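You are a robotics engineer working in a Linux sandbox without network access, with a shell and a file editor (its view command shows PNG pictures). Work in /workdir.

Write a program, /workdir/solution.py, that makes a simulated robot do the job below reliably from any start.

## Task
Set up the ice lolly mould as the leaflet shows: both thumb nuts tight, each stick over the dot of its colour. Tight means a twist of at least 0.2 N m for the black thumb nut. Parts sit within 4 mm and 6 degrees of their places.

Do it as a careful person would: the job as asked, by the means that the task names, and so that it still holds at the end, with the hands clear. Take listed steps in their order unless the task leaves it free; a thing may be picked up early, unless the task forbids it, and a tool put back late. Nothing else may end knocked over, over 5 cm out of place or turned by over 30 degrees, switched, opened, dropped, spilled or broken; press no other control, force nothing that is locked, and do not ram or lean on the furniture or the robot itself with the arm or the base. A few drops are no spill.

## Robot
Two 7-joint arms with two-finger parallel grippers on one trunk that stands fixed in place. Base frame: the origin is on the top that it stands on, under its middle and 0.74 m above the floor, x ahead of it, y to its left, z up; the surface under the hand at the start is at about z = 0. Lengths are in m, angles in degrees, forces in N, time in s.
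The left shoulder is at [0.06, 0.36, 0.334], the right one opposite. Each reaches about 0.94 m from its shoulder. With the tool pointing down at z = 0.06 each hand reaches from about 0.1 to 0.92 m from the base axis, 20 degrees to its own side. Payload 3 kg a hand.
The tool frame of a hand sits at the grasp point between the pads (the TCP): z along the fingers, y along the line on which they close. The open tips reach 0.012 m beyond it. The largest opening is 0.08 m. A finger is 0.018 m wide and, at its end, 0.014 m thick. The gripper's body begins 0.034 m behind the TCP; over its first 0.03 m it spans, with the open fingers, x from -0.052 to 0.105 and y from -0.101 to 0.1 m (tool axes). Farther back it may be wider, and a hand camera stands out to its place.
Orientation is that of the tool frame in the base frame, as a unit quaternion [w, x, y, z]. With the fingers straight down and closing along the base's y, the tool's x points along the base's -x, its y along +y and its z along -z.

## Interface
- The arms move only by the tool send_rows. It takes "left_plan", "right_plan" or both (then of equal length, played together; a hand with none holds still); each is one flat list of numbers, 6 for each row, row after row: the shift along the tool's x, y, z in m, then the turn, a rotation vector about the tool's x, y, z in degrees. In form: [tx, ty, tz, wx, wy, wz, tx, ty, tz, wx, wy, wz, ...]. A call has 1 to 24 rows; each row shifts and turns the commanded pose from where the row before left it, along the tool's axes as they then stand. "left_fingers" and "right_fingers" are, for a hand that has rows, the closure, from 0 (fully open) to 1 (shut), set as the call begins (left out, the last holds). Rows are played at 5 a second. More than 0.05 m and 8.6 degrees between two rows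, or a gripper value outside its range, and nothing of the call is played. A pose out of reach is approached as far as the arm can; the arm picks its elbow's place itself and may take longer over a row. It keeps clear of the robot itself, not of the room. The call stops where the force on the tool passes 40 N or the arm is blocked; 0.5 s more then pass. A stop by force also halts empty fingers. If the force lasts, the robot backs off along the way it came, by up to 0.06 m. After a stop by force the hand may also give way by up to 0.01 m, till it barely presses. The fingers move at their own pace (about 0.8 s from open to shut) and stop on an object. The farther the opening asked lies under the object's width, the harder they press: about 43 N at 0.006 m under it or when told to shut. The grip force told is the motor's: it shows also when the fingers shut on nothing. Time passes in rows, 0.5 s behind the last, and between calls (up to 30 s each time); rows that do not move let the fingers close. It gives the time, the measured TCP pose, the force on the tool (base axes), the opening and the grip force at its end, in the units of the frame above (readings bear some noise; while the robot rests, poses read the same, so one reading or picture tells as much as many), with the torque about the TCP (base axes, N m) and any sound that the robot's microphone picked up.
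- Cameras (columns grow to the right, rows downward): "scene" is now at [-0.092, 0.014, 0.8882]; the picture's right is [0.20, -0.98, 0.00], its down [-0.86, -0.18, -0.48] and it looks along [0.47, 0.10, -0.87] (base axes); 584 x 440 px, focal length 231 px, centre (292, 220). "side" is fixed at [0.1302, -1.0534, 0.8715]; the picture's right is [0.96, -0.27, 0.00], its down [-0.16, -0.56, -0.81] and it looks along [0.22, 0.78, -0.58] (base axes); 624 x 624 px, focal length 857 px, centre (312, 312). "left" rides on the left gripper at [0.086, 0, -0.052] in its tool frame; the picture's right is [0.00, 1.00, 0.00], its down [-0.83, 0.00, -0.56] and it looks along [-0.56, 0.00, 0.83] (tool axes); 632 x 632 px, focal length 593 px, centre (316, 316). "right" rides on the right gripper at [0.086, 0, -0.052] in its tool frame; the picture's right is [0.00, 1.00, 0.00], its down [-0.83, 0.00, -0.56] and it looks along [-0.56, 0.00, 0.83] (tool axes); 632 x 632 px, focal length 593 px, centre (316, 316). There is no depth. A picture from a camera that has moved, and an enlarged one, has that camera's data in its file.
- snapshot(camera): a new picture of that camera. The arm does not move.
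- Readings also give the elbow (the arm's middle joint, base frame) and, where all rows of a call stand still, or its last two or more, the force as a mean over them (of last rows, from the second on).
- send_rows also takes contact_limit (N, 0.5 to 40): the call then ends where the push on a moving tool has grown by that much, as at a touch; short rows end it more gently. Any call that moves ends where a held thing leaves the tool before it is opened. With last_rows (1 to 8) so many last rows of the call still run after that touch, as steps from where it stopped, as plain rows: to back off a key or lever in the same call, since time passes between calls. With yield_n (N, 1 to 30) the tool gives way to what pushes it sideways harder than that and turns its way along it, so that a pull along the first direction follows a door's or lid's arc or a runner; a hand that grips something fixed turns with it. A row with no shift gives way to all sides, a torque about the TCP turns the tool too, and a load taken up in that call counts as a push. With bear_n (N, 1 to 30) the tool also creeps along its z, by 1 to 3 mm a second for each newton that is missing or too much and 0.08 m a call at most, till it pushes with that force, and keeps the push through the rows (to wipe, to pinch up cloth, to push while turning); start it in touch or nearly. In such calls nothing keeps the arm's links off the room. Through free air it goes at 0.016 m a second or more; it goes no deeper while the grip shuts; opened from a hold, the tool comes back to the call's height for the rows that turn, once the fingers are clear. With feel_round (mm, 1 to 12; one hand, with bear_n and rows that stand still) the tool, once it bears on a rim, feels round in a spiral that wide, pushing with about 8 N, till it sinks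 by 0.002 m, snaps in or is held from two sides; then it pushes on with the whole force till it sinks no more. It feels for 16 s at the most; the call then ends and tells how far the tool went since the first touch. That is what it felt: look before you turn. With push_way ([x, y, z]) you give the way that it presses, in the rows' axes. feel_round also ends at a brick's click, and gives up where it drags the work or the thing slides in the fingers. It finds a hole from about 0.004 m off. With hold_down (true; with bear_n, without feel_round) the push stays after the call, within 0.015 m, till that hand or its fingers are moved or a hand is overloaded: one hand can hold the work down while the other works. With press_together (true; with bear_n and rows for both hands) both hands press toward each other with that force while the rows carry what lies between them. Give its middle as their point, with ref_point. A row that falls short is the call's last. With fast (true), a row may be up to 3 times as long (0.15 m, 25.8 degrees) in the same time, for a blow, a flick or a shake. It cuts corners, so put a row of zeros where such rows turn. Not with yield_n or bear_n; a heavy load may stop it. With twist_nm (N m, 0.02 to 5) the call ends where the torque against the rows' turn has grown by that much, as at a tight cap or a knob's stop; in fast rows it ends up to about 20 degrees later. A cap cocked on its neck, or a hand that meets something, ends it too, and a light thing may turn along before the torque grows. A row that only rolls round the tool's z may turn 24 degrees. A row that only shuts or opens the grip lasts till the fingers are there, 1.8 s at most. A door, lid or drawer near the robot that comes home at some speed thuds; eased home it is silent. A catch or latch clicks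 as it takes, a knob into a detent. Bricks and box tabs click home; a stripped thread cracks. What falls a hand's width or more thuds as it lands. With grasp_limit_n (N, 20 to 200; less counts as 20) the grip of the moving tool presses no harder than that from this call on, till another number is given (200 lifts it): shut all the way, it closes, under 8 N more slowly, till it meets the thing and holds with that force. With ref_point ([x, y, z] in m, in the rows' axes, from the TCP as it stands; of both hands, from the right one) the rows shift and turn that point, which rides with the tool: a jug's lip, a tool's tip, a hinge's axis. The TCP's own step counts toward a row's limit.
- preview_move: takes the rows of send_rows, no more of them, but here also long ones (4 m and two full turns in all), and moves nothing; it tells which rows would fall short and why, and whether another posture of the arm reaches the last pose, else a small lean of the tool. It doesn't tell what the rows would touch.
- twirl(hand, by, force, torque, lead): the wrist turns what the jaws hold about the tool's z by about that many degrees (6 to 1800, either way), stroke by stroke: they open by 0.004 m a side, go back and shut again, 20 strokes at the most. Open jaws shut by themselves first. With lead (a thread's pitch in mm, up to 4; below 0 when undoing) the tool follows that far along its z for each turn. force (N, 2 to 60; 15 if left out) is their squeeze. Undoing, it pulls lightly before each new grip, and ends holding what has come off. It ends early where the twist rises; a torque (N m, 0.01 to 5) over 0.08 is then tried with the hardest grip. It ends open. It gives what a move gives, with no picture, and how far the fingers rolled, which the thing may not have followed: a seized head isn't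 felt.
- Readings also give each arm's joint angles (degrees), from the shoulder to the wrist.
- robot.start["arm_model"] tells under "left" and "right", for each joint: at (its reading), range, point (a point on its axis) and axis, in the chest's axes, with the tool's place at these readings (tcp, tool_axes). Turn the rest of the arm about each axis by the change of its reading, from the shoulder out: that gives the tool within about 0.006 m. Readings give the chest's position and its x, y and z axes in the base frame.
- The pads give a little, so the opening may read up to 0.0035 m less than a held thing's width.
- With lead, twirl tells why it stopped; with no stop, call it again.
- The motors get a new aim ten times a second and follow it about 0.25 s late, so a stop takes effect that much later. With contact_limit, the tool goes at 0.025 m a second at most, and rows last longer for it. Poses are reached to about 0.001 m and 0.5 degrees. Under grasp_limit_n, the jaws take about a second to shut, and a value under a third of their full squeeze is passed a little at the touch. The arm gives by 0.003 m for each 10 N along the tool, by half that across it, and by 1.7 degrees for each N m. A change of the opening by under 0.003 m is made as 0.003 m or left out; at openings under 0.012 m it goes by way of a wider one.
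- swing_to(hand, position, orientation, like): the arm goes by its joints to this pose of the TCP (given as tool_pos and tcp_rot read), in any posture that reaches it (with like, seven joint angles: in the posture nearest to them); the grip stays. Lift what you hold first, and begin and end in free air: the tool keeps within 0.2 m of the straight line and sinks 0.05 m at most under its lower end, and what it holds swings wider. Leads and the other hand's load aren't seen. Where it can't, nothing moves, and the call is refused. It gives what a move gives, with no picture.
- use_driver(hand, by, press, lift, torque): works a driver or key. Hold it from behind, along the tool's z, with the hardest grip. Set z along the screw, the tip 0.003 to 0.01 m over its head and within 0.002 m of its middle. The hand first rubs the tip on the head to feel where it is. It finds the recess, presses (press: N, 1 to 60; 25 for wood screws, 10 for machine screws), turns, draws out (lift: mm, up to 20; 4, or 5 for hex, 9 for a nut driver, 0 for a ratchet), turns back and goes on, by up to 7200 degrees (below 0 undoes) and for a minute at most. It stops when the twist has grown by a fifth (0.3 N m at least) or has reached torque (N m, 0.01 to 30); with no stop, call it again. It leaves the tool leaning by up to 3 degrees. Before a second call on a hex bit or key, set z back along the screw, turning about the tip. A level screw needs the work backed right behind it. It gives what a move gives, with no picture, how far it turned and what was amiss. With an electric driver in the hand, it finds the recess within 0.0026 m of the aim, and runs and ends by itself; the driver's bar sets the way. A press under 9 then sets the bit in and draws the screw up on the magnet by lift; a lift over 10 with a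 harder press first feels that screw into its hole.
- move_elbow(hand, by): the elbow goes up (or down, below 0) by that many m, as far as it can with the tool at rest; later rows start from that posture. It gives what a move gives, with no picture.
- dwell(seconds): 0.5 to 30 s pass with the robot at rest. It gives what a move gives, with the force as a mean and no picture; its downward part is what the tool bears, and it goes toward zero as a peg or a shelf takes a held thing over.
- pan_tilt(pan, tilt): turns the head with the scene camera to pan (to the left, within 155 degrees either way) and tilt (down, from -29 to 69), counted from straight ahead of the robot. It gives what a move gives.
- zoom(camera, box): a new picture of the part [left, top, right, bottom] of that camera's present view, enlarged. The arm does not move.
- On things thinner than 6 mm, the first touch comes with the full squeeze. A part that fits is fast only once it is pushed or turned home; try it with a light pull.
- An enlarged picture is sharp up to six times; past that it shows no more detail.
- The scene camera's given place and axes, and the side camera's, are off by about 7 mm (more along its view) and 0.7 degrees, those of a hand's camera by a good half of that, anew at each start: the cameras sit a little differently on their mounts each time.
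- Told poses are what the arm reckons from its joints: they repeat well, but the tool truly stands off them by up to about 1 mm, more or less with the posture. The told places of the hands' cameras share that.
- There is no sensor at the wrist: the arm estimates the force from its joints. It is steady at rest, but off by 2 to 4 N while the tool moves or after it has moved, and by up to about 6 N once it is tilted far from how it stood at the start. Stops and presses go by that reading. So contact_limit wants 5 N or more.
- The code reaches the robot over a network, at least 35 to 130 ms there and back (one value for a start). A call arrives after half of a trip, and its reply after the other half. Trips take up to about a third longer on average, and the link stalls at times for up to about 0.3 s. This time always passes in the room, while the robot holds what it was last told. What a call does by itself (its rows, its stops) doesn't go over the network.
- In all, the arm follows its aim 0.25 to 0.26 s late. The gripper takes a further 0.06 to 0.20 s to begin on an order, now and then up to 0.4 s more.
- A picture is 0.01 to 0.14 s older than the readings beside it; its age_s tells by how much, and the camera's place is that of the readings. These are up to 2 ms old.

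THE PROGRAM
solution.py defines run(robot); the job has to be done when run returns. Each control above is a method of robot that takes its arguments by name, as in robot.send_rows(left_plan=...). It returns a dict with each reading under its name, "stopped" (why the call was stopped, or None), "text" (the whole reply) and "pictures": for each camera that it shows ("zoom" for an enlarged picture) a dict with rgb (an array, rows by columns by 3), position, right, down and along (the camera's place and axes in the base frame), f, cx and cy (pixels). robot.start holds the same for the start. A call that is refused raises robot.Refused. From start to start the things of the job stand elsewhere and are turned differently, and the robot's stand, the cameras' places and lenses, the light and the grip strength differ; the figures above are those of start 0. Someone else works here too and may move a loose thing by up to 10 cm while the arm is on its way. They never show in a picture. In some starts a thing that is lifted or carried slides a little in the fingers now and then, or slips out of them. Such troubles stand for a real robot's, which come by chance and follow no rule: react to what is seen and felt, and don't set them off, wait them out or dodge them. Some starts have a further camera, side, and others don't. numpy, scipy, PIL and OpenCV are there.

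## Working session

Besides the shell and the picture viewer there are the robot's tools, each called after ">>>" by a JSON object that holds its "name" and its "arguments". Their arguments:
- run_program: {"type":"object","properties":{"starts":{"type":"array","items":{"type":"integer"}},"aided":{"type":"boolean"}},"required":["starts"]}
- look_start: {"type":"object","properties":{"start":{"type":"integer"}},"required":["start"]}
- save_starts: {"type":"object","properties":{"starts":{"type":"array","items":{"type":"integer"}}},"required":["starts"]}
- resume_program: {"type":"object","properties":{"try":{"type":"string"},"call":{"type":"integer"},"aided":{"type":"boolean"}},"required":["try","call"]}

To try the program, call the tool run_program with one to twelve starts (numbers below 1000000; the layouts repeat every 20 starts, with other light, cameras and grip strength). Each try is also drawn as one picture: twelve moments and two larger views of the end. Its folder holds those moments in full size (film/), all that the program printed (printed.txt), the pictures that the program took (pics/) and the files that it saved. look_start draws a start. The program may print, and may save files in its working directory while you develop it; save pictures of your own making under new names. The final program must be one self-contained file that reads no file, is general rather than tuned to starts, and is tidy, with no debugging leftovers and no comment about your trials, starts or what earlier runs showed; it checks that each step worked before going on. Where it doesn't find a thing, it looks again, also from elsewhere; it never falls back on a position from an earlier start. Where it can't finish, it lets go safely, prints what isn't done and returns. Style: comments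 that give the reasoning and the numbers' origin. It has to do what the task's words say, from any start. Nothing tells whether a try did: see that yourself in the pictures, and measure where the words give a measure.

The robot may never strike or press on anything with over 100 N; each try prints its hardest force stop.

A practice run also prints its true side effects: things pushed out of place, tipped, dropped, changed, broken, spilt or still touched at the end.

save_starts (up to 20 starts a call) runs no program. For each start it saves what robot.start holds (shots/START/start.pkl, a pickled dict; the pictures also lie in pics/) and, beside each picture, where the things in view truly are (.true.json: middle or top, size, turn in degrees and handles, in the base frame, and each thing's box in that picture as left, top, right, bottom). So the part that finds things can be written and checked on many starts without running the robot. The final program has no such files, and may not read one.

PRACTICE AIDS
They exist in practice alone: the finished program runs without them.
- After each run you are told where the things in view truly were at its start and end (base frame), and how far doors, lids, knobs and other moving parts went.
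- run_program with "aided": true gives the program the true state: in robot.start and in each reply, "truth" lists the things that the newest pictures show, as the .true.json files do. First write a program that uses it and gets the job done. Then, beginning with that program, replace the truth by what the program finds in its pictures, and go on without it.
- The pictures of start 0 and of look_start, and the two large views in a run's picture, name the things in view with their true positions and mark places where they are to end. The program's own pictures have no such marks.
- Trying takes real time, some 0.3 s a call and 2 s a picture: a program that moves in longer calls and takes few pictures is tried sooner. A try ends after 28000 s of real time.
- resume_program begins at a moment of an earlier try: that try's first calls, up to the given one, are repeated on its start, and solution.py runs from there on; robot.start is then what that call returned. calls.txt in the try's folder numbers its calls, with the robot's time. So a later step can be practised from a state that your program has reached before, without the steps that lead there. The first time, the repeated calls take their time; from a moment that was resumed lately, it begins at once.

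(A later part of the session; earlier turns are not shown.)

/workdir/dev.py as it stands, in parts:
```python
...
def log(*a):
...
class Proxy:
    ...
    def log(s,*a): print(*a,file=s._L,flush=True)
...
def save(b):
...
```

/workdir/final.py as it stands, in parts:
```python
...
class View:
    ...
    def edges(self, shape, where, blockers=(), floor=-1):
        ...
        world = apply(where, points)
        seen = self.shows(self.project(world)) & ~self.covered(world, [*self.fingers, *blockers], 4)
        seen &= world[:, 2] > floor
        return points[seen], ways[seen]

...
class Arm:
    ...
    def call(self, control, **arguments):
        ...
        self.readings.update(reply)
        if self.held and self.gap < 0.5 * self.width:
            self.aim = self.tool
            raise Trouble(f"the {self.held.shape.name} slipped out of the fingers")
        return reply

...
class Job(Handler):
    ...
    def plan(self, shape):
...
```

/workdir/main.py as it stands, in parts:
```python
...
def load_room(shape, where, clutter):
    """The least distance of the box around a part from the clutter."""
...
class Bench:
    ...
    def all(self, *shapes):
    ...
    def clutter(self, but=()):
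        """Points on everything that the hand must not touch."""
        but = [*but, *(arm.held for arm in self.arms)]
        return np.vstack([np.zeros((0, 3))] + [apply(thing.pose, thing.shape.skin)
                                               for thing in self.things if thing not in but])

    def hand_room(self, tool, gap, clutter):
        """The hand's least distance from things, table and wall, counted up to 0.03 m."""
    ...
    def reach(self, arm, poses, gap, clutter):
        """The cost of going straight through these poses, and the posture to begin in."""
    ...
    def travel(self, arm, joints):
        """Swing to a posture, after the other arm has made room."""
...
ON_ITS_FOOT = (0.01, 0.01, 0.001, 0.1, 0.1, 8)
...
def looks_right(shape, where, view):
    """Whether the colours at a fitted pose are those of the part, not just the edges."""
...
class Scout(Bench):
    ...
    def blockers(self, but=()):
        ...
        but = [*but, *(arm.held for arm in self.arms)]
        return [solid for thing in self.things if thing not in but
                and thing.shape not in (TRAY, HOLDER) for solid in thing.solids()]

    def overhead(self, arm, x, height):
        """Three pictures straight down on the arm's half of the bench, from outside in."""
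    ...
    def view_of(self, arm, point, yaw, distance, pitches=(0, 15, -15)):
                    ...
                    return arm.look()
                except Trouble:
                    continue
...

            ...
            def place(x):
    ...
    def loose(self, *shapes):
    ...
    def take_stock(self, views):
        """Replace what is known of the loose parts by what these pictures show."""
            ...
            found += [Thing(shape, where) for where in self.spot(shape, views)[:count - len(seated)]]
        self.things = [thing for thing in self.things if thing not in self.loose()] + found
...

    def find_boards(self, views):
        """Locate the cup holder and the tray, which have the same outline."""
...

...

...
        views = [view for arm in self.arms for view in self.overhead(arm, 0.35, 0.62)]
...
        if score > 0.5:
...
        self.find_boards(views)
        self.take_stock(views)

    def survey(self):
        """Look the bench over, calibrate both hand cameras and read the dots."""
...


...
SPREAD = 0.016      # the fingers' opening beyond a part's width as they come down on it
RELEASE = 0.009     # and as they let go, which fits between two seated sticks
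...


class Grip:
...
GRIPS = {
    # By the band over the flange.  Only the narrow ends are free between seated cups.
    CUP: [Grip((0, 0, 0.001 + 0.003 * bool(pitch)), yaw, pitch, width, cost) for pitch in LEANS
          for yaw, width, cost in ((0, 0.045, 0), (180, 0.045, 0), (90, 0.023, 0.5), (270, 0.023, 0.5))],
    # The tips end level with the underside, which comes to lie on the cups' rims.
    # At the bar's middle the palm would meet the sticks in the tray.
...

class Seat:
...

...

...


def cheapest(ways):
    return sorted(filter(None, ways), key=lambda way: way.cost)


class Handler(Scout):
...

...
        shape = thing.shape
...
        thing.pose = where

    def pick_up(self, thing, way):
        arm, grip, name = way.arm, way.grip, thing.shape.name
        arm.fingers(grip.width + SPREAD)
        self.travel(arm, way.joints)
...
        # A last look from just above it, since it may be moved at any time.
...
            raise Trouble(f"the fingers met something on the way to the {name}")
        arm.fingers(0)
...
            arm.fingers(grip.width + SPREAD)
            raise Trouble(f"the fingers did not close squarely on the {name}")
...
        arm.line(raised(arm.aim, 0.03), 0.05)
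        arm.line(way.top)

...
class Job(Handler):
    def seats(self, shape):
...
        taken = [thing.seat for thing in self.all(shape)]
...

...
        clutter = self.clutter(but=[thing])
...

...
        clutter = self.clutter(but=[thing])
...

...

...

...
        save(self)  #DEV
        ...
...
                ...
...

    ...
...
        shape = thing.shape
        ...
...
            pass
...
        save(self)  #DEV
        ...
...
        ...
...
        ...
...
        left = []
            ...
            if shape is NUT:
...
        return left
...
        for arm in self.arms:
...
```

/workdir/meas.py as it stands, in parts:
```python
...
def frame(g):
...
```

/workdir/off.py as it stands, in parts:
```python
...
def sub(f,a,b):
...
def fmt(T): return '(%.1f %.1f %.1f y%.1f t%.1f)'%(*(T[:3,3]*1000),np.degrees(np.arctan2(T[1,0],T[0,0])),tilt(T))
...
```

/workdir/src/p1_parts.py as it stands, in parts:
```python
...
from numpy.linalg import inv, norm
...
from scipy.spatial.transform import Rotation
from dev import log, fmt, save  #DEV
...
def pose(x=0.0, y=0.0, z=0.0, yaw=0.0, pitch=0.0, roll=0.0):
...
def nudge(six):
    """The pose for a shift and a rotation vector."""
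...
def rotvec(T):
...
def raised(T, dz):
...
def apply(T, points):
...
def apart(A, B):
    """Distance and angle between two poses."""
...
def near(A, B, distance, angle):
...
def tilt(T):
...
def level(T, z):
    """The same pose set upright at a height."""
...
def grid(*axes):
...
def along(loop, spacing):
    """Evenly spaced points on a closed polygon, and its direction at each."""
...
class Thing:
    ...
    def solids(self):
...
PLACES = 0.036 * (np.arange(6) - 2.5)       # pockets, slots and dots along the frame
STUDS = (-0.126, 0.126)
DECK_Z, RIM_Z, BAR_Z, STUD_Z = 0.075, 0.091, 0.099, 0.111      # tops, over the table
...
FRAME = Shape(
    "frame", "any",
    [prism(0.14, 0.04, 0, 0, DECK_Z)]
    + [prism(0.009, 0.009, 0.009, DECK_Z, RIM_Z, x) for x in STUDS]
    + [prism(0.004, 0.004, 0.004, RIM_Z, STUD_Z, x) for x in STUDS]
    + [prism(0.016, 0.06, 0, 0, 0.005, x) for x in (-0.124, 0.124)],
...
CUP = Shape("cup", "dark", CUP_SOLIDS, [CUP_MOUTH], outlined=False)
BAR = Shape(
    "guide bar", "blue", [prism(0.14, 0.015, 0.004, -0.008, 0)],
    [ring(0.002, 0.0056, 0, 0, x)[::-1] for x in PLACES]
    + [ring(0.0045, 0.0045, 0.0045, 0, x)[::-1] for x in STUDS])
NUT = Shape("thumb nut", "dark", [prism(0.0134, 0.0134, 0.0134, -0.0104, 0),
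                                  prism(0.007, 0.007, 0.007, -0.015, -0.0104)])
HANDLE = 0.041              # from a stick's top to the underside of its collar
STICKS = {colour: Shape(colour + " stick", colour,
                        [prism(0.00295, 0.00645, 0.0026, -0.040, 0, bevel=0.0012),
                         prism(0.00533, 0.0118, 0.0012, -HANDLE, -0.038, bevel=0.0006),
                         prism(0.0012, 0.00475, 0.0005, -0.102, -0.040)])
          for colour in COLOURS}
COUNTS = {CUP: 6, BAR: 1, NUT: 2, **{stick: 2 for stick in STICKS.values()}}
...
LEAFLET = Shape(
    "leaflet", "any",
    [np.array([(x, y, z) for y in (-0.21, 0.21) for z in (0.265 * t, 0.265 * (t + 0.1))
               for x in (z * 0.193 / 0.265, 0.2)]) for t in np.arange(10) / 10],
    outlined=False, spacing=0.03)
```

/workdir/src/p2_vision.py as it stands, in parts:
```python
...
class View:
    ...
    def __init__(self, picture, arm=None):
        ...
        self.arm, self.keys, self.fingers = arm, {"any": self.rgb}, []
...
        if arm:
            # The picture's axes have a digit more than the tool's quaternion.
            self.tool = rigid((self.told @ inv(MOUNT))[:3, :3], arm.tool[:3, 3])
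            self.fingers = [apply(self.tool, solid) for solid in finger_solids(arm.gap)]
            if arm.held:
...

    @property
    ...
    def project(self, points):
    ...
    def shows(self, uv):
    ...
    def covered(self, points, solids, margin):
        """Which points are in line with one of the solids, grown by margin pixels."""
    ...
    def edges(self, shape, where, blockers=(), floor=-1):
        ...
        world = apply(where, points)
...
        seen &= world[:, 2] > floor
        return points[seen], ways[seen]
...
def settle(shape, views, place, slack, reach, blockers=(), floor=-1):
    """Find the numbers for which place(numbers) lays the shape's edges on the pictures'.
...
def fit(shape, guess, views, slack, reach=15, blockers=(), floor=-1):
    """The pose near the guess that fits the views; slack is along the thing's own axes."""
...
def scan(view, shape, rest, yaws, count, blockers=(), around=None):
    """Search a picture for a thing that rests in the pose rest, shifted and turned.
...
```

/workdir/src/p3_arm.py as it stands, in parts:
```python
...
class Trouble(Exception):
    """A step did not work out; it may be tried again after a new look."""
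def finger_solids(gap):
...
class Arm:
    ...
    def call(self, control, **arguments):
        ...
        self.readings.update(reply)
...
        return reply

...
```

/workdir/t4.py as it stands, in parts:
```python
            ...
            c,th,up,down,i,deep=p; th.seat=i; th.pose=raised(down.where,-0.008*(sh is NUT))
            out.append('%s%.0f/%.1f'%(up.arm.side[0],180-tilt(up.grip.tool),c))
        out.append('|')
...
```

```bash
cd /workdir && ./lg 015 | grep -v "rows l  p[^!]*$\|swing"
```

```text
PLAN thumb nut left 0.0 0.0 (0.0 0.0 -1.0 y30.0 t180.0) 0 (265.0 -221.3 34.9 y-0.2 t0.0) [ 72.  24.  -1. 112.   1.  44. -80.] [  67.   12.   -2.  130.    1.   38. -119.]
  #1 207.3 (8) rows l {'lim': 200, 'fingers': 0.475} p[0.2851, 0.7497, 0.4323] F[-0.3, 1.2, 0.1] g0.042/0.1
see thumb nut (265.0 -221.3 34.9 y-0.2 t0.0) (265.1 -221.9 35.8 y-1.6 t0.0) 0.82 True
see thumb nut (265.1 -221.9 35.8 y-1.6 t0.0) (264.6 -222.2 35.5 y-2.3 t0.0) 0.84 True
  #11 223.2 (21) rows l {'contact_limit': 8} p[0.2641, -0.2232, 0.0348] F[-1.1, -0.3, 1.5] g0.042/0.1
  #12 224.2 (22) rows l {'lim': 200, 'fingers': 1.0} p[0.2641, -0.2231, 0.0348] F[-1.1, -0.4, 1.6] g0.0249/40.1
base frame (296.6 0.1 0.0 y86.7 t0.0) (296.6 0.0 0.1 y86.9 t0.0) 0.8
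miss [ 1.02  0.41 35.48]
base frame (296.6 0.0 0.1 y86.9 t0.0) (297.3 0.7 -0.3 y86.4 t0.0) 0.68
miss [0.61 0.67 0.36]
base frame (297.3 0.7 -0.3 y86.4 t0.0) (297.2 0.8 -0.7 y86.3 t0.1) 0.71
miss [0.75 0.51 0.82]
base frame (297.2 0.8 -0.7 y86.3 t0.1) (296.9 0.7 -0.8 y86.5 t0.1) 0.7
miss [0.46 0.44 0.21]
base frame (296.9 0.7 -0.8 y86.5 t0.1) (296.4 0.6 -1.1 y86.7 t0.2) 0.77
miss [0.39 0.69 0.35]
  #31 238.3 (43) rows l {'contact_limit': 6} p[0.2885, -0.1266, 0.124] F[-0.8, 0.6, 2.5] g0.0244/39.9 !! stopped in row 5 (left hand)
lowered False (0.6 -0.2 4.2 y0.4 t0.4)
TRUTH [('ame', [0.297, 0.0, 0.056], -93.0, 0, [0.0, 0.111]), ('bar', [0.297, -0.001, 0.095], 87.0, 0, [0.091, 0.099]), ('nut', [0.29, -0.126, 0.117], -118.0, 1, [0.109, 0.125])]
  #34 267.3 (78) twirl l {'by': 360, 'force': 15, 'torque': 0.3, 'lead': 1.25} p[0.2891, -0.1262, 0.1227] F[-0.5, 2.7, 1.1] g0.0386/0.0 !! fingers rolled: 360.0 strokes: 4
TRUTH [('ame', [0.297, 0.0, 0.056], -93.0, 0, [0.0, 0.111]), ('bar', [0.297, -0.001, 0.095], 87.0, 0, [0.091, 0.099]), ('nut', [0.289, -0.126, 0.113], -116.0, 0, [0.106, 0.121])]
  #37 297.2 (114) twirl l {'by': 360, 'force': 15, 'torque': 0.3, 'lead': 1.25} p[0.2889, -0.126, 0.1214] F[0.4, 2.7, 0.9] g0.0386/0.1 !! fingers rolled: 360.0 strokes: 4
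TRUTH [('ame', [0.296, 0.0, 0.056], -93.0, 0, [0.0, 0.111]), ('bar', [0.297, -0.001, 0.095], 87.0, 0, [0.091, 0.099]), ('nut', [0.289, -0.126, 0.112], -117.0, 0, [0.104, 0.119])]
  #40 326.7 (149) twirl l {'by': 360, 'force': 15, 'torque': 0.3, 'lead': 1.25} p[0.2878, -0.126, 0.1199] F[0.2, 1.6, -0.5] g0.0386/0.1 !! fingers rolled: 360.0 strokes: 4
TRUTH [('ame', [0.296, 0.0, 0.056], -94.0, 0, [0.0, 0.111]), ('bar', [0.296, -0.001, 0.095], 87.0, 0, [0.091, 0.099]), ('nut', [0.288, -0.126, 0.111], -117.0, 0, [0.103, 0.118])]
  #43 355.9 (182) twirl l {'by': 360, 'force': 15, 'torque': 0.3, 'lead': 1.25} p[0.2883, -0.1261, 0.1191] F[0.6, 0.3, 1.3] g0.0386/0.1 !! fingers rolled: 360.0 strokes: 4
TRUTH [('ame', [0.296, 0.0, 0.056], -94.0, 0, [0.0, 0.111]), ('bar', [0.296, -0.001, 0.095], 86.0, 0, [0.091, 0.099]), ('nut', [0.288, -0.126, 0.109], -117.0, 0, [0.102, 0.117])]
  #46 385.4 (214) twirl l {'by': 360, 'force': 15, 'torque': 0.3, 'lead': 1.25} p[0.2868, -0.1262, 0.1181] F[0.6, 0.6, 0.4] g0.0386/0.0 !! fingers rolled: 360.0 strokes: 4
TRUTH [('ame', [0.296, 0.0, 0.056], -94.0, 0, [0.0, 0.111]), ('bar', [0.296, 0.0, 0.095], 86.0, 0, [0.091, 0.099]), ('nut', [0.288, -0.126, 0.108], -117.0, 0, [0.101, 0.116])]
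  #49 416.0 (252) twirl l {'by': 360, 'force': 15, 'torque': 0.3, 'lead': 1.25} p[0.2872, -0.1262, 0.1181] F[-0.7, 1.1, 0.8] g0.0386/0.1 !! fingers rolled: 360.0 strokes: 4
TRUTH [('ame', [0.296, 0.0, 0.056], -94.0, 0, [0.0, 0.111]), ('bar', [0.296, 0.0, 0.095], 86.0, 0, [0.091, 0.099]), ('nut', [0.287, -0.126, 0.107], -118.0, 0, [0.099, 0.114])]
  #52 440.8 (285) twirl l {'by': 360, 'force': 15, 'torque': 0.3, 'lead': 1.25} p[0.287, -0.1256, 0.1176] F[0.3, 2.0, 2.0] g0.0386/0.0 !! fingers rolled: 114.0 strokes: 4 stopped: the twist at the wrist rose to the torque asked for
TRUTH [('ame', [0.295, 0.0, 0.056], -94.0, 0, [0.0, 0.111]), ('bar', [0.296, 0.0, 0.095], 86.0, 0, [0.091, 0.099]), ('nut', [0.287, -0.126, 0.107], 119.0, 0, [0.099, 0.114])]
```

```bash
cd /workdir && export OMP_NUM_THREADS=1
python3 - <<'E'
from off import sub
sub('src/p2_vision.py','''        if arm:
            # The picture's''','''        self.held, self.load = None, []
        if arm:
            # The picture's''')
sub('src/p2_vision.py','''finger_solids(arm.gap)]
''','''finger_solids(arm.gap)]
            if arm.held:
                arm.held.pose = self.tool @ inv(arm.grasp)
                self.held, self.load = arm.held.shape, arm.held.solids()
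''')
sub('src/p2_vision.py','''        seen = self.shows(self.project(world)) & ~self.covered(world, [*self.fingers, *blockers], 4)
''','''        blockers = [*self.fingers, *blockers, *(self.load if shape is not self.held else [])]
        seen = self.shows(self.project(world)) & ~self.covered(world, blockers, 4)
''')
sub('src/p3_arm.py','''        if self.held and self.gap < 0.5 * self.width:
            self.aim = self.tool
            raise Trouble(f"the {self.held.shape.name} slipped out of the fingers")
''','''        if self.held and (self.gap < 0.3 * self.width or "left the tool" in (reply["stopped"] or "")):
            name, self.held, self.aim = self.held.shape.name, None, self.tool
            raise Trouble(f"the {name} slipped out of the fingers")
''')
sub('src/p1_parts.py','from scipy.spatial.transform','from scipy.optimize import linear_sum_assignment\nfrom scipy.spatial.transform')
s=open('src/p5_find.py').read()
a=s.index('    def survey')
s=s[:a]+'''    def move_frame(self, where):
        """Note a new pose of the frame; what is seated in it goes along."""
        shift = where @ inv(self.frame.pose)
        for thing in self.things:
            if thing is self.frame or thing.seat is not None:
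                thing.pose = shift @ thing.pose

    def review(self):
        """Look the bench over again, since something is not as it was."""
        views = [view for arm in self.arms for view in self.overhead(arm, 0.35, 0.62)]
        old, found = self.frame.pose, []
        seated = self.blockers(but=[thing for thing in self.things if thing.seat is None])
        for guess in [old] + [g for view in views for g in scan(view, FRAME, pose(), range(0, 180, 2), 1)]:
            guess = min(guess, guess @ pose(yaw=180), key=lambda T: apart(T, old)[1])
            found.append(fit(FRAME, guess, views, ON_ITS_FOOT, 8,
                             [apply(guess @ inv(old), solid) for solid in seated]))
        where, score = max(found, key=lambda entry: entry[1])
        log('review frame', fmt(old), fmt(where), score)  #DEV
        if score > 0.5:
            self.move_frame(level(where, 0))
        self.find_boards(views)
        self.take_stock(views)

'''+s[a:]
open('src/p5_find.py','w').write(s)
sub('src/p5_find.py','''if thing not in self.loose()] + found
''','''if thing not in self.loose()] + found
        log('STOCK', *[t.shape.name + fmt(t.pose) for t in self.things if t.seat is None])  #DEV
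''')
s=open('src/p6_handle.py').read()
a=s.index('    def see(self')
s=s[:a]+'''    def see(self, thing, views):
        """Correct a loose part's pose from close pictures; the newest must show it there."""
        shape = thing.shape
        slack = (0.004, 0.004, 0.001, 2, 3, 4) if shape in STICKS.values() else ON_ITS_FOOT
        floor = self.floor(thing.pose[:3, 3]) - 0.002
        where, score = fit(shape, thing.pose, views[-1:], slack, 25, floor=floor)
        log('see', shape.name, fmt(thing.pose), fmt(where), round(score, 2), looks_right(shape, where, views[-1]))  #DEV
        if score < 0.5 or not looks_right(shape, where, views[-1]):
            raise Trouble(f"the {shape.name} is not where it was")
        # Two heights of view give its height too, unless it was moved between them.
        if len(views) > 1 and apart(where, thing.pose)[0] < 0.003:
            where = fit(shape, thing.pose, views, slack, 15, floor=floor)[0]
            log('   both', fmt(where))  #DEV
        thing.pose = where

    def pick_up(self, thing, way):
        arm, grip, name = way.arm, way.grip, thing.shape.name
        arm.fingers(grip.width + SPREAD)
        self.travel(arm, way.joints)
        views = [arm.look()]
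        if views[0].shows(views[0].project(apply(thing.pose, grip.tool[:3, 3]))):
            self.see(thing, views)
        # A last look from just above it, since it may be moved at any time.
        arm.line(raised(thing.pose @ grip.tool, 0.035), 0.12)
        self.see(thing, views + [arm.look()])
        if apart(thing.pose, way.where)[0] > 0.012:
            raise Trouble(f"the {name} has been moved")
        if not arm.line(thing.pose @ grip.tool, 0.025, touch=8):
            arm.barred.append(thing.pose @ grip.tool)
            raise Trouble(f"the fingers met something on the way to the {name}")
        arm.fingers(0)
        if not -0.0035 < arm.gap - grip.width < 0.002:      # the pads give by up to 3.5 mm
            arm.fingers(grip.width + SPREAD)
            raise Trouble(f"the fingers did not close squarely on the {name}")
        # The pads have drawn it to their middle and squared it.
        held = inv(arm.tool) @ thing.pose @ grip.tool
        arm.grasp = grip.tool @ inv(pose(held[0, 3], 0, held[2, 3], pitch=rotvec(held)[1]))
        arm.held, arm.width = thing, grip.width
        arm.line(raised(arm.aim, 0.03), 0.05)
        arm.line(way.top)

    def see_held(self, view):
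        """Measure how the part sits in the fingers, which fix all but a slide between them."""
        arm = view.arm
        shape, grasp = arm.held.shape, arm.grasp
        where, score = settle(shape, [view], lambda six: view.tool @ nudge(six) @ inv(grasp),
                              (0.002, 0.0007, 0.001, 1, 3, 1), 25)
        log('held', shape.name, (1000 * (inv(view.tool) @ where @ grasp)[:3, 3]).round(1), rotvec(inv(view.tool) @ where @ grasp).round(1), round(score, 2))  #DEV
        # A cup or a nut shows too little of itself to better the grip as it was taken.
        slid = not near(where @ grasp, view.tool, 0.003, 4)
        if score > 0.5 and (slid or shape not in (CUP, NUT)):
            arm.held.pose, arm.grasp = where, inv(where) @ view.tool
            view.load = arm.held.solids()

    def see_base(self, base, views):
        """The pose of the thing that takes a part, as the arm that took the views finds it."""
        blockers = self.blockers(but=[self.frame, base, *self.all(CUP, LEAFLET)])
        blockers += [apply(cup.pose, solid) for cup in self.all(CUP) for solid in CUP.solids[:2]
                     if base is self.frame and cup.seat is not None]
        where, score = fit(base.shape, base.pose, views, (0.003, 0.003, 0.0007, 0.15, 0.15, 1), 20, blockers)
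        log('base', base.shape.name, fmt(base.pose), fmt(where), round(score, 2))  #DEV
        if score < 0.4:
            raise Trouble(f"the {base.shape.name} is not where it was")
        return where

    def line_up(self, arm, seat, goal):
        """Bring the held part to stand just over its seat, by eye; returns the seat's pose."""
        base, thing = seat.base, arm.held
        local = inv(base.pose) @ goal
        if thing.shape is BAR:      # from straight above, the bar hides the frame
            for aside in (arm.aim @ pose(y=0.06), arm.aim @ pose(y=-0.06)):
                if self.hand_room(aside, arm.gap, self.clutter()) > 0.015 and arm.can_go(aside):
                    arm.line(aside)
                    break
        corners = thing.shape.corners
        foot = corners[corners[:, 2] < 0.001 - thing.shape.depth]
        views = []
        for attempt in range(7):
            views = views[:1] + [arm.look()]
            self.see_held(views[-1])
            goal = self.see_base(base, views) @ local
            wanted = raised(goal, seat.deep + HOVER)
            miss = apply(wanted, foot) - apply(thing.pose, foot)
            log('miss', (np.abs(miss).max(0) * 1000).round(2))  #DEV
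            # The arm settles within about 0.5 mm by chance, so ask for less with each try.
            if (norm(miss[:, :2], axis=1).max() < seat.play * (0.5 + 0.1 * attempt)
                    and np.abs(miss[:, 2]).max() < HOVER / 2):
                break
            # After a short step, friction holds the joints about as far off their aim as before.
            lag = inv(views[-1].tool) @ arm.aim if np.abs(miss).max() < 0.005 else np.eye(4)
            arm.line(wanted @ arm.grasp @ nudge(0.7 * np.r_[lag[:3, 3], rotvec(lag)]), 0.08)
        return goal

    def height(self, arm, goal):
        """How far the held part still is over a pose."""
        return (arm.tool - goal @ arm.grasp)[2, 3]

    def lower(self, arm, goal, height, speed):
        """Go plumb down to this height over the goal, or to a touch before that."""
        return arm.line(raised(arm.aim, height - self.height(arm, goal)), speed, touch=6)

    def feel_in(self, arm):
        """Bear on the rim of a hole and feel round for it."""
        reply = arm.call("send_rows", bear_n=8, feel_round=4, push_way=(-arm.tool[2, :3]).tolist(),
                         **{f"{arm.side}_plan": [0.0] * 12})
        arm.aim = arm.tool
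        return reply

    def insert(self, arm, seat, goal):
        """Line the held part up and lower it into its seat; returns the seat's pose."""
        for attempt in range(3):
            found = self.line_up(arm, seat, goal)
            # Slowly at the mouth: a stop comes 0.25 s late, which is 2 mm or 7 N at this pace.
            entered = self.lower(arm, found, max(0, seat.deep - 0.008), 0.008)
            log('entry', entered, round(1000 * (seat.deep - self.height(arm, found)), 1))  #DEV
            if not entered and arm.held.shape is NUT:
                self.feel_in(arm)
                entered = self.height(arm, found) < seat.deep - 0.0015
                log('felt', entered, round(1000 * (seat.deep - self.height(arm, found)), 1))  #DEV
            if entered:
                # The last millimetre it sinks by itself, and centres as it does.
                if seat.deep > 0.01:
                    self.lower(arm, found, 0.001, 0.025)
                log('lowered', fmt(inv(found) @ arm.tool @ inv(arm.grasp)))  #DEV
                return found
            arm.line(raised(arm.aim, 0.035), 0.05)
        raise Trouble(f"the {arm.held.shape.name} does not go in")

    def let_go(self, way):
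        """Open the fingers a little and go back up."""
        arm = way.arm
        arm.held.pose, arm.held = way.where, None
        arm.fingers(arm.width + RELEASE)
        arm.line(raised(arm.aim, 0.03), 0.05)
        arm.line(way.top)

    def spare_places(self, thing, clutter):
        """Upright poses on the bare table with room all round, the handiest first."""
        shape = thing.shape
        spots = grid(np.arange(0.15, 0.62, 0.03), np.arange(self.ends[0] + 0.12, self.ends[1] - 0.12, 0.03))
        # An arm works best about 0.45 m from its shoulder.
        awkward = sum((norm(spots - arm.shoulder[:2], axis=1) - 0.45) ** 2 for arm in self.arms)
        taken = np.zeros((0, 2))
        for spot in spots[np.argsort(awkward)]:
            if norm(taken - spot, axis=1).min(initial=1) > 0.07:
                for yaw in range(0, 360, 30):
                    where = pose(*spot, shape.depth, yaw)
                    if load_room(shape, where, clutter) > 0.015:
                        taken = np.vstack([taken, spot])
                        yield where

    def set_down(self, way):
        """Stand the held part on the table."""
        arm, thing = way.arm, way.arm.held
        self.travel(arm, way.joints)
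        self.see_held(arm.look())
        arm.line(raised(way.where, 0.015) @ arm.grasp)
        self.see_held(arm.look())
        arm.line(way.where @ arm.grasp, 0.01, touch=5)
        self.let_go(way)


'''
open('src/p6_handle.py','w').write(s)
sub('src/p6_handle.py','''RELEASE = 0.009 ''','''HOVER = 0.003       # a part's foot over the mouth of its seat while it is lined up
RELEASE = 0.009 ''')
sub('src/p6_handle.py','''HOVER = 0.003       # a part's foot over the mouth of its seat while it is lined up
RELEASE = 0.009     # and as they let go, which fits between two seated sticks
''','''RELEASE = 0.009     # and as they let go, which fits between two seated sticks
HOVER = 0.003       # a part's foot over the mouth of its seat while it is lined up
''')
sub('src/p6_handle.py','''def cheapest(''','''class Seat:
    """A part's place in a base: it goes in by deep, and may be off by play as it enters."""

    def __init__(self, base, index, local, deep, play):
        self.base, self.index, self.local, self.deep, self.play = base, index, local, deep, play

    def goals(self, shape):
        """All parts fit either way round, and a nut any way."""
        return [self.base.pose @ self.local @ pose(yaw=yaw)
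                for yaw in range(0, 360, 30 if shape is NUT else 180)]


def cheapest(''')
sub('src/p5_find.py','''        return [solid for thing in self.things if thing not in but
''','''        but = [*but, *(arm.held for arm in self.arms)]
        return [solid for thing in self.things if thing not in but
''')
E
cat > src/p7_job.py <<'E'
# ---------------------------------------------------------------- the job

LEAD = 1.25             # mm a turn: the studs are M8
LEAD_IN = 0.004         # how far a nut drops over a stud before its thread bites
TORQUE = 0.32           # N m: the 0.2 asked for, and a margin for the arm's estimate
NUT_Z = BAR_Z + NUT.depth


class Job(Handler):
    def seats(self, shape):
        """The free seats for parts of one shape."""
        taken = [thing.seat for thing in self.all(shape)]
        if shape is CUP:        # its foot is 4 mm narrower than the pocket on each side
            seats = [Seat(self.frame, i, pose(x, 0, RIM_Z), DECK_Z + CUP.depth - RIM_Z, 0.002)
                     for i, x in enumerate(PLACES)]
        elif shape is BAR:      # the studs' chamfers catch it within 1.5 mm
            seats = [Seat(self.frame, 0, pose(z=BAR_Z), STUD_Z - RIM_Z, 0.001)]
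        elif shape is NUT:
            seats = [Seat(self.frame, i, pose(x, 0, STUD_Z + NUT.depth - LEAD_IN), LEAD_IN, 0.001)
                     for i, x in enumerate(STUDS)]
        else:                   # the slots are 1.6 mm bigger than the blade, both ways
            seats = [Seat(self.all(BAR)[0], i, pose(x, 0, HANDLE), shape.depth - HANDLE, 0.0007)
                     for i, x in enumerate(PLACES) if self.dots[i] == shape.key]
        return [seat for seat in seats if seat.index not in taken]

    def transfer(self, thing, pickups, seat):
        """The cheapest pair of ways that takes a part to a seat with one grip."""
        clutter = self.clutter(but=[thing])
        best = np.inf, None, None
        for up in pickups:
            if up.cost + up.grip.cost > best[0] - 1:
                break
            for down in cheapest(self.way(up.arm, up.grip, thing, goal, RELEASE, clutter, seat.deep + 0.01)
                                 for goal in seat.goals(thing.shape))[:1]:
                best = min(best, (up.cost + down.cost, up, down), key=lambda entry: entry[0])
        return best

    def detour(self, thing, pickups, seat):
        """Ways to a spare place from which some grip takes the part on to its seat."""
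        clutter = self.clutter(but=[thing])
        finals = cheapest(self.way(arm, grip, thing, seat.goals(thing.shape)[0], RELEASE, clutter,
                                   seat.deep + 0.01)
                          for arm in self.arms for grip in GRIPS[thing.shape])

        def best_at(where, ways, spread):
            pairs = [(way, self.way(way.arm, way.grip, thing, where, spread, clutter)) for way in ways[:3]]
            return min(((a.cost + b.cost, a, b) for a, b in pairs if b), key=lambda entry: entry[0],
                       default=(np.inf, None, None))

        best = np.inf, None, None
        for count, where in enumerate(self.spare_places(thing, clutter) if pickups and finals else []):
            cost, up, down = best_at(where, pickups, RELEASE)
            if cost < best[0]:
                cost += best_at(where, finals, SPREAD)[0]
                best = min(best, (cost, up, down), key=lambda entry: entry[0])
            if count > 36 and best[1]:
                break
        return best[1:]

    def advance(self, shape):
        """Seat one loose part of a shape, or else bring one to a better place."""
        save(self)  #DEV
        things, seats = self.loose(shape), self.seats(shape)
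        if not things:
            raise Trouble(f"no loose {shape.name} was found")
        pickups = [self.pickups(thing) for thing in things]
        plans = [[self.transfer(thing, ups, seat) for seat in seats] for thing, ups in zip(things, pickups)]
        # Pair all parts and seats, so that an easy move doesn't use up a part that a hard seat needs.
        costs = np.array([[min(plan[0], 30) for plan in row] for row in plans])
        for i, j in sorted(zip(*linear_sum_assignment(costs)), key=lambda pair: costs[pair]):
            _, up, down = plans[i][j]
            if up:
                log('PLAN', shape.name, up.arm.side, round(up.cost, 1), round(down.cost, 1), fmt(up.grip.tool), seats[j].index, fmt(things[i].pose))  #DEV
                self.pick_up(things[i], up)
                return self.put_in(seats[j], down)
            up, down = self.detour(things[i], pickups[i], seats[j])
            if up:
                log('DETOUR', shape.name, up.arm.side, round(up.cost, 1), round(down.cost, 1), fmt(up.grip.tool), fmt(things[i].pose), fmt(down.where))  #DEV
                self.pick_up(things[i], up)
                return self.set_down(down)
        raise Trouble(f"no hand gets at the {shape.name}")

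    def put_in(self, seat, way):
        arm, thing = way.arm, way.arm.held
        self.travel(arm, way.joints)
        way.where = self.insert(arm, seat, way.where)
        self.let_go(way)
        # The bar may hang on the studs for a while; the nuts then press it down.
        self.confirm(thing, way.where, [arm.look()], 0.014 if thing.shape is BAR else 0.004)
        thing.seat = seat.index

    def confirm(self, thing, where, views, tolerance):
        """Check by eye that no corner of a part is farther than this from its place."""
        shape = thing.shape
        slack = (0.001, 0.001, 0.005, 1, 2, 1) if shape is BAR else (0.002, 0.002, 0.002, 1, 1, 2)
        found, score = fit(shape, where, views, slack, 25, floor=BAR_Z if shape in STICKS.values() else 0)
        off = norm(apply(found, shape.solids[0]) - apply(where, shape.solids[0]), axis=1).max()
        log('confirm', shape.name, fmt(inv(where) @ found), round(1000 * off, 1), round(score, 2))  #DEV
        if score < 0.35 or off > tolerance:
            log('NOT CONFIRMED')  #DEV
            pass

    def tighten(self, nut):
        """Run a nut down its stud, with the hand plumb over it, until the twist has risen."""
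        save(self)  #DEV
        clutter = self.clutter(but=[nut])
        ways = cheapest(self.way(arm, grip, nut, nut.pose, SPREAD, clutter)
                        for arm in self.arms for grip in GRIPS[NUT] if tilt(grip.tool) > 179)
        for way in ways:        # a stroke rolls the hand by 90 degrees
            strokes = [nut.pose @ way.grip.tool @ pose(yaw=roll) for roll in range(-90, 91, 15)]
            way.cost += min(20, self.reach(way.arm, strokes, 0.04, clutter)[0])
        if not ways:
            raise Trouble("no hand gets over the thumb nut")
        way = cheapest(ways)[0]
        arm = way.arm
        log('TIGHTEN', arm.side, round(way.cost, 1), way.joints.round())  #DEV
        arm.fingers(way.grip.width + SPREAD)
        self.travel(arm, way.joints)
        self.move_frame(level(self.see_base(self.frame, [arm.look()]), 0))
        nut.pose[:2, 3] = apply(self.frame.pose, (STUDS[nut.seat], 0, 0))[:2]
        arm.line(raised(nut.pose @ way.grip.tool, 0.02))
        if not arm.line(raised(nut.pose @ way.grip.tool, 0.002), 0.02, touch=8):
            raise Trouble("the fingers met something on the way to the thumb nut")
        # From the lead-in to the bar it is 8 mm, or 6.4 turns.
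        for degrees in (1800, 900):
            reply = arm.call("twirl", hand=arm.side, by=degrees, torque=TORQUE, lead=LEAD)
            if reply["stopped"]:
                break
        arm.aim = arm.tool
        arm.line(raised(arm.aim, 0.045), 0.05)
        view = arm.look()
        self.move_frame(level(self.see_base(self.frame, [view]), 0))
        nut.pose[2, 3] = NUT_Z
        self.confirm(nut, nut.pose, [view], 0.003)
        if "rose to the torque" not in (reply["stopped"] or ""):
            raise Trouble("the thumb nut did not get tight")
        self.tight.append(nut)

    def undone(self):
        """What is left to do, in the leaflet's order, each with the step that does it."""
        left = []
        for shape, count in COUNTS.items():
            missing = count - len(self.all(shape)) + len(self.loose(shape))
            if shape is NUT:
                left += [("a thumb nut is not tight", self.tighten, nut) for nut in self.all(NUT)
                         if nut.seat is not None and nut not in self.tight]
            left += [(f"a {shape.name} is not in its place", self.advance, shape)] * missing
        return left

    def recover(self):
        """After a trouble: lift the hands, put down what they hold and look again."""
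        for arm in self.arms:
            if arm.aim[2, 3] < 0.25:
                arm.line(raised(arm.aim, 0.07), 0.05)
            if arm.held:
                return
        self.review()

    def work(self):
        self.tight = []
        if not self.things:  #DEV
         if 1:  #DEV
          pass  #DEV
        self.survey()
        self.finish()

    def finish(self):
        troubles = 0
        while self.undone():
            _, step, what = self.undone()[0]
            try:
                self.robot.tag = getattr(what, 'name', 'twirl').split()[-1]  #DEV
                step(what)
            except Trouble as trouble:
                print("Trouble:", trouble)
                log('TROUBLE', trouble)  #DEV
                self.robot.tag = 'review'  #DEV
                troubles += 1
                if troubles > 3 or any(arm.held for arm in self.arms):
                    raise
                self.recover()
E
sed -i '/if not self.things:  #DEV/,+2d' src/p7_job.py; ./build.sh
cat > t4k.py <<'E'
# kinematics-only run of the whole job
from t4 import *
import main
def swing(a,q):
    a.aim=a.forward(q)[0]; a.q=q; a.n+=1
def line(a,goal,speed=0,touch=None):
    for t in np.linspace(0,1,6)[1:]:
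        Q=a.postures(a.aim@nudge(t*np.array(a.rows(a.aim,goal,1)))); Q=Q[((Q>a.low+2)&(Q<a.high-2)).all(1)]
        if not len(Q): raise Trouble('short')
        a.q=Q[np.abs(Q-a.q).max(1).argmin()]
    a.aim=goal; return True
Arm.swing=swing; Arm.line=line; Arm.fingers=lambda a,g,f=0:setattr(a,'g',g)
def pick_up(b,th,w):
    a=w.arm; a.g=w.grip.width+SPREAD; b.travel(a,w.joints); a.held,a.grasp,a.width,a.g=th,w.grip.tool,w.grip.width,w.grip.width
    out.append('%s%.0f/%.1f'%(a.side[0],180-tilt(w.grip.tool),w.cost))
def put_in(b,seat,w): th=w.arm.held; b.travel(w.arm,w.joints); th.pose=w.where; th.seat=seat.index; w.arm.held=None; out[-1]+='+%.1f'%w.cost
def set_down(b,w,*x): th=w.arm.held; b.travel(w.arm,w.joints); th.pose=w.where; w.arm.held=None; out[-1]+='>%.1f'%w.cost
Job.pick_up=pick_up; Job.put_in=put_in; Job.set_down=set_down; Job.confirm=lambda *a:None; Job.see_base=lambda b,base,v:base.pose
Arm.look=lambda a:None; Arm.call=lambda a,c,**k:{'stopped':'rose to the torque'}
main.log=lambda *a: out.append('T%s%.1f'%(a[1][0],a[2])) if a[0]=='TIGHTEN' else None
P=(Arm.tool,Arm.joints,Arm.gap)
for s in map(int,sys.argv[1:]):
    Arm.tool,Arm.joints,Arm.gap=P
    b=world(s); b.tight=[]; t=time.time(); out=[]
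    Arm.tool=property(lambda a:a.aim); Arm.joints=property(lambda a:a.q); Arm.gap=property(lambda a:a.g)
    for a in b.arms: a.n=0; a.g=.08; swing(a,a.rest)
    bad=0; last=None
    while b.undone() and bad<4:
        _,step,what=b.undone()[0]
        if isinstance(what,Shape) and what is not last: out.append('|'); last=what
        try: step(what)
        except Trouble as e:
            out.append(f'[{e}]'); bad+=1
            for a in b.arms: a.held=None
    print(s,*out,'%d swings %.0fs'%(sum(a.n for a in b.arms),time.time()-t),flush=True)
E
(timeout 560 python3 t4k.py 1 4 5 6 11 12 > /tmp/a 2>&1 & timeout 560 python3 t4k.py 13 15 16 18 19 > /tmp/b 2>&1; wait; cat /tmp/a /tmp/b)
```

```text
1 | l0/0.1+0.0 l0/0.5+0.8 l0/1.1+1.4 r0/0.6+2.6 l30/2.8+4.1 [no hand gets at the cup] [no hand gets at the cup] [no hand gets at the cup] [no hand gets at the cup] 20 swings 40s
4 | l0/0.0+0.0 l0/0.0+0.0 l0/0.1+0.4 r0/1.9+0.7 l30/2.5+2.1 r0/5.5>0.5 l0/0.0+1.9 | r0/2.9+2.7 | l15/1.4+1.0 Tr0.1 [no hand gets at the thumb nut] [no hand gets at the thumb nut] [no hand gets at the thumb nut] [no hand gets at the thumb nut] 39 swings 66s
5 | r0/0.6+0.5 l15/1.1+2.0 r15/4.5+1.0 l30/2.2+3.3 r15/2.7+5.2 l45/6.0>3.8 r30/2.1+4.5 | r0/2.9+1.6 | l0/0.0+1.9 Tr1.0 r0/1.0+1.4 Tr21.6 | r0/0.0+0.0 r0/0.2+1.1 | r0/0.0+0.0 r0/0.0+1.6 | r0/0.1+0.0 r0/1.7+0.0 65 swings 73s
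6 | r0/0.1+0.7 l0/0.5+0.4 l0/0.0+1.2 l0/1.2+2.4 r30/3.8+2.6 l45/6.5>3.5 r0/0.0+0.0 | l0/1.0+2.0 | l0/0.0+0.0 Tl0.0 r0/0.1+1.9 Tl7.7 | r0/0.1+0.0 l15/1.0+1.8 | r0/0.0+0.0 r0/0.2+0.6 | r0/0.2+0.0 l0/0.0+1.1 70 swings 64s
11 | l0/0.0+0.0 l0/0.0+0.2 l15/1.2+1.1 r15/2.9+1.0 r30/2.3+2.0 l30/5.3>2.6 l0/0.0+2.3 | r0/1.5+1.0 | l15/3.9+1.0 Tl0.7 [no hand gets at the thumb nut] [no hand gets at the thumb nut] [no hand gets at the thumb nut] [no hand gets at the thumb nut] 34 swings 52s
12 | r0/0.0+0.4 l0/1.0+0.7 l15/1.0+1.0 r30/2.1+2.7 l15/3.3+1.6 l45/7.4>3.3 r0/0.0+0.0 | l0/1.0+1.5 | l0/0.3+0.0 Tl0.0 r15/1.1+1.2 Tl7.9 | r0/0.0+0.0 r0/0.8+0.4 | r0/0.5+0.0 l0/0.5+0.1 | l0/0.0+0.7 r0/0.9+0.0 65 swings 50s
13 | l0/0.1+0.2 r0/0.6+0.0 r0/1.0+0.0 l15/1.3+1.0 l30/5.9+2.0 r30/3.2>2.6 r0/0.0+0.0 | r0/2.7+1.0 | l0/0.0+0.0 Tr0.8 l15/5.7+1.0 Tr1.5 | r0/0.1+0.0 l0/0.2+0.1 | r0/0.0+0.0 l0/0.0+0.0 | r0/0.1+0.0 r15/1.6+1.0 71 swings 57s
15 | l0/0.0+0.0 l0/0.1+0.0 r0/0.0+0.6 l15/1.3+1.0 r15/1.1+1.7 l15/2.2+1.2 | r0/1.1+1.4 | l15/8.0+1.0 Tr0.1 [no loose thumb nut was found] [no loose thumb nut was found] [no loose thumb nut was found] [no loose thumb nut was found] 42 swings 30s
16 | l0/0.1+0.0 r0/0.0+0.2 l0/0.6+0.0 l15/1.1+1.0 r15/1.1+1.1 l30/4.7+2.4 | r0/1.1+1.7 | r15/4.9+1.1 Tr0.0 [no hand gets at the thumb nut] [no hand gets at the thumb nut] [no hand gets at the thumb nut] [no hand gets at the thumb nut] 39 swings 60s
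18 | l0/0.1+0.0 l0/0.4+0.9 l15/1.0+1.8 l0/0.7+2.8 l0/0.0+3.8 r30/5.3>2.5 l0/0.0+5.1 | r0/1.6>1.0 l0/0.0+2.3 | l15/1.5+1.0 Tl0.9 [no hand gets at the thumb nut] [no hand gets at the thumb nut] [no hand gets at the thumb nut] [no hand gets at the thumb nut] 41 swings 85s
19 | l0/0.0+3.5 l15/1.0+3.9 l30/2.5+3.0 l30/2.4+3.7 r30/2.5+4.0 [no hand gets at the cup] [no hand gets at the cup] [no hand gets at the cup] [no hand gets at the cup] 16 swings 42s
```

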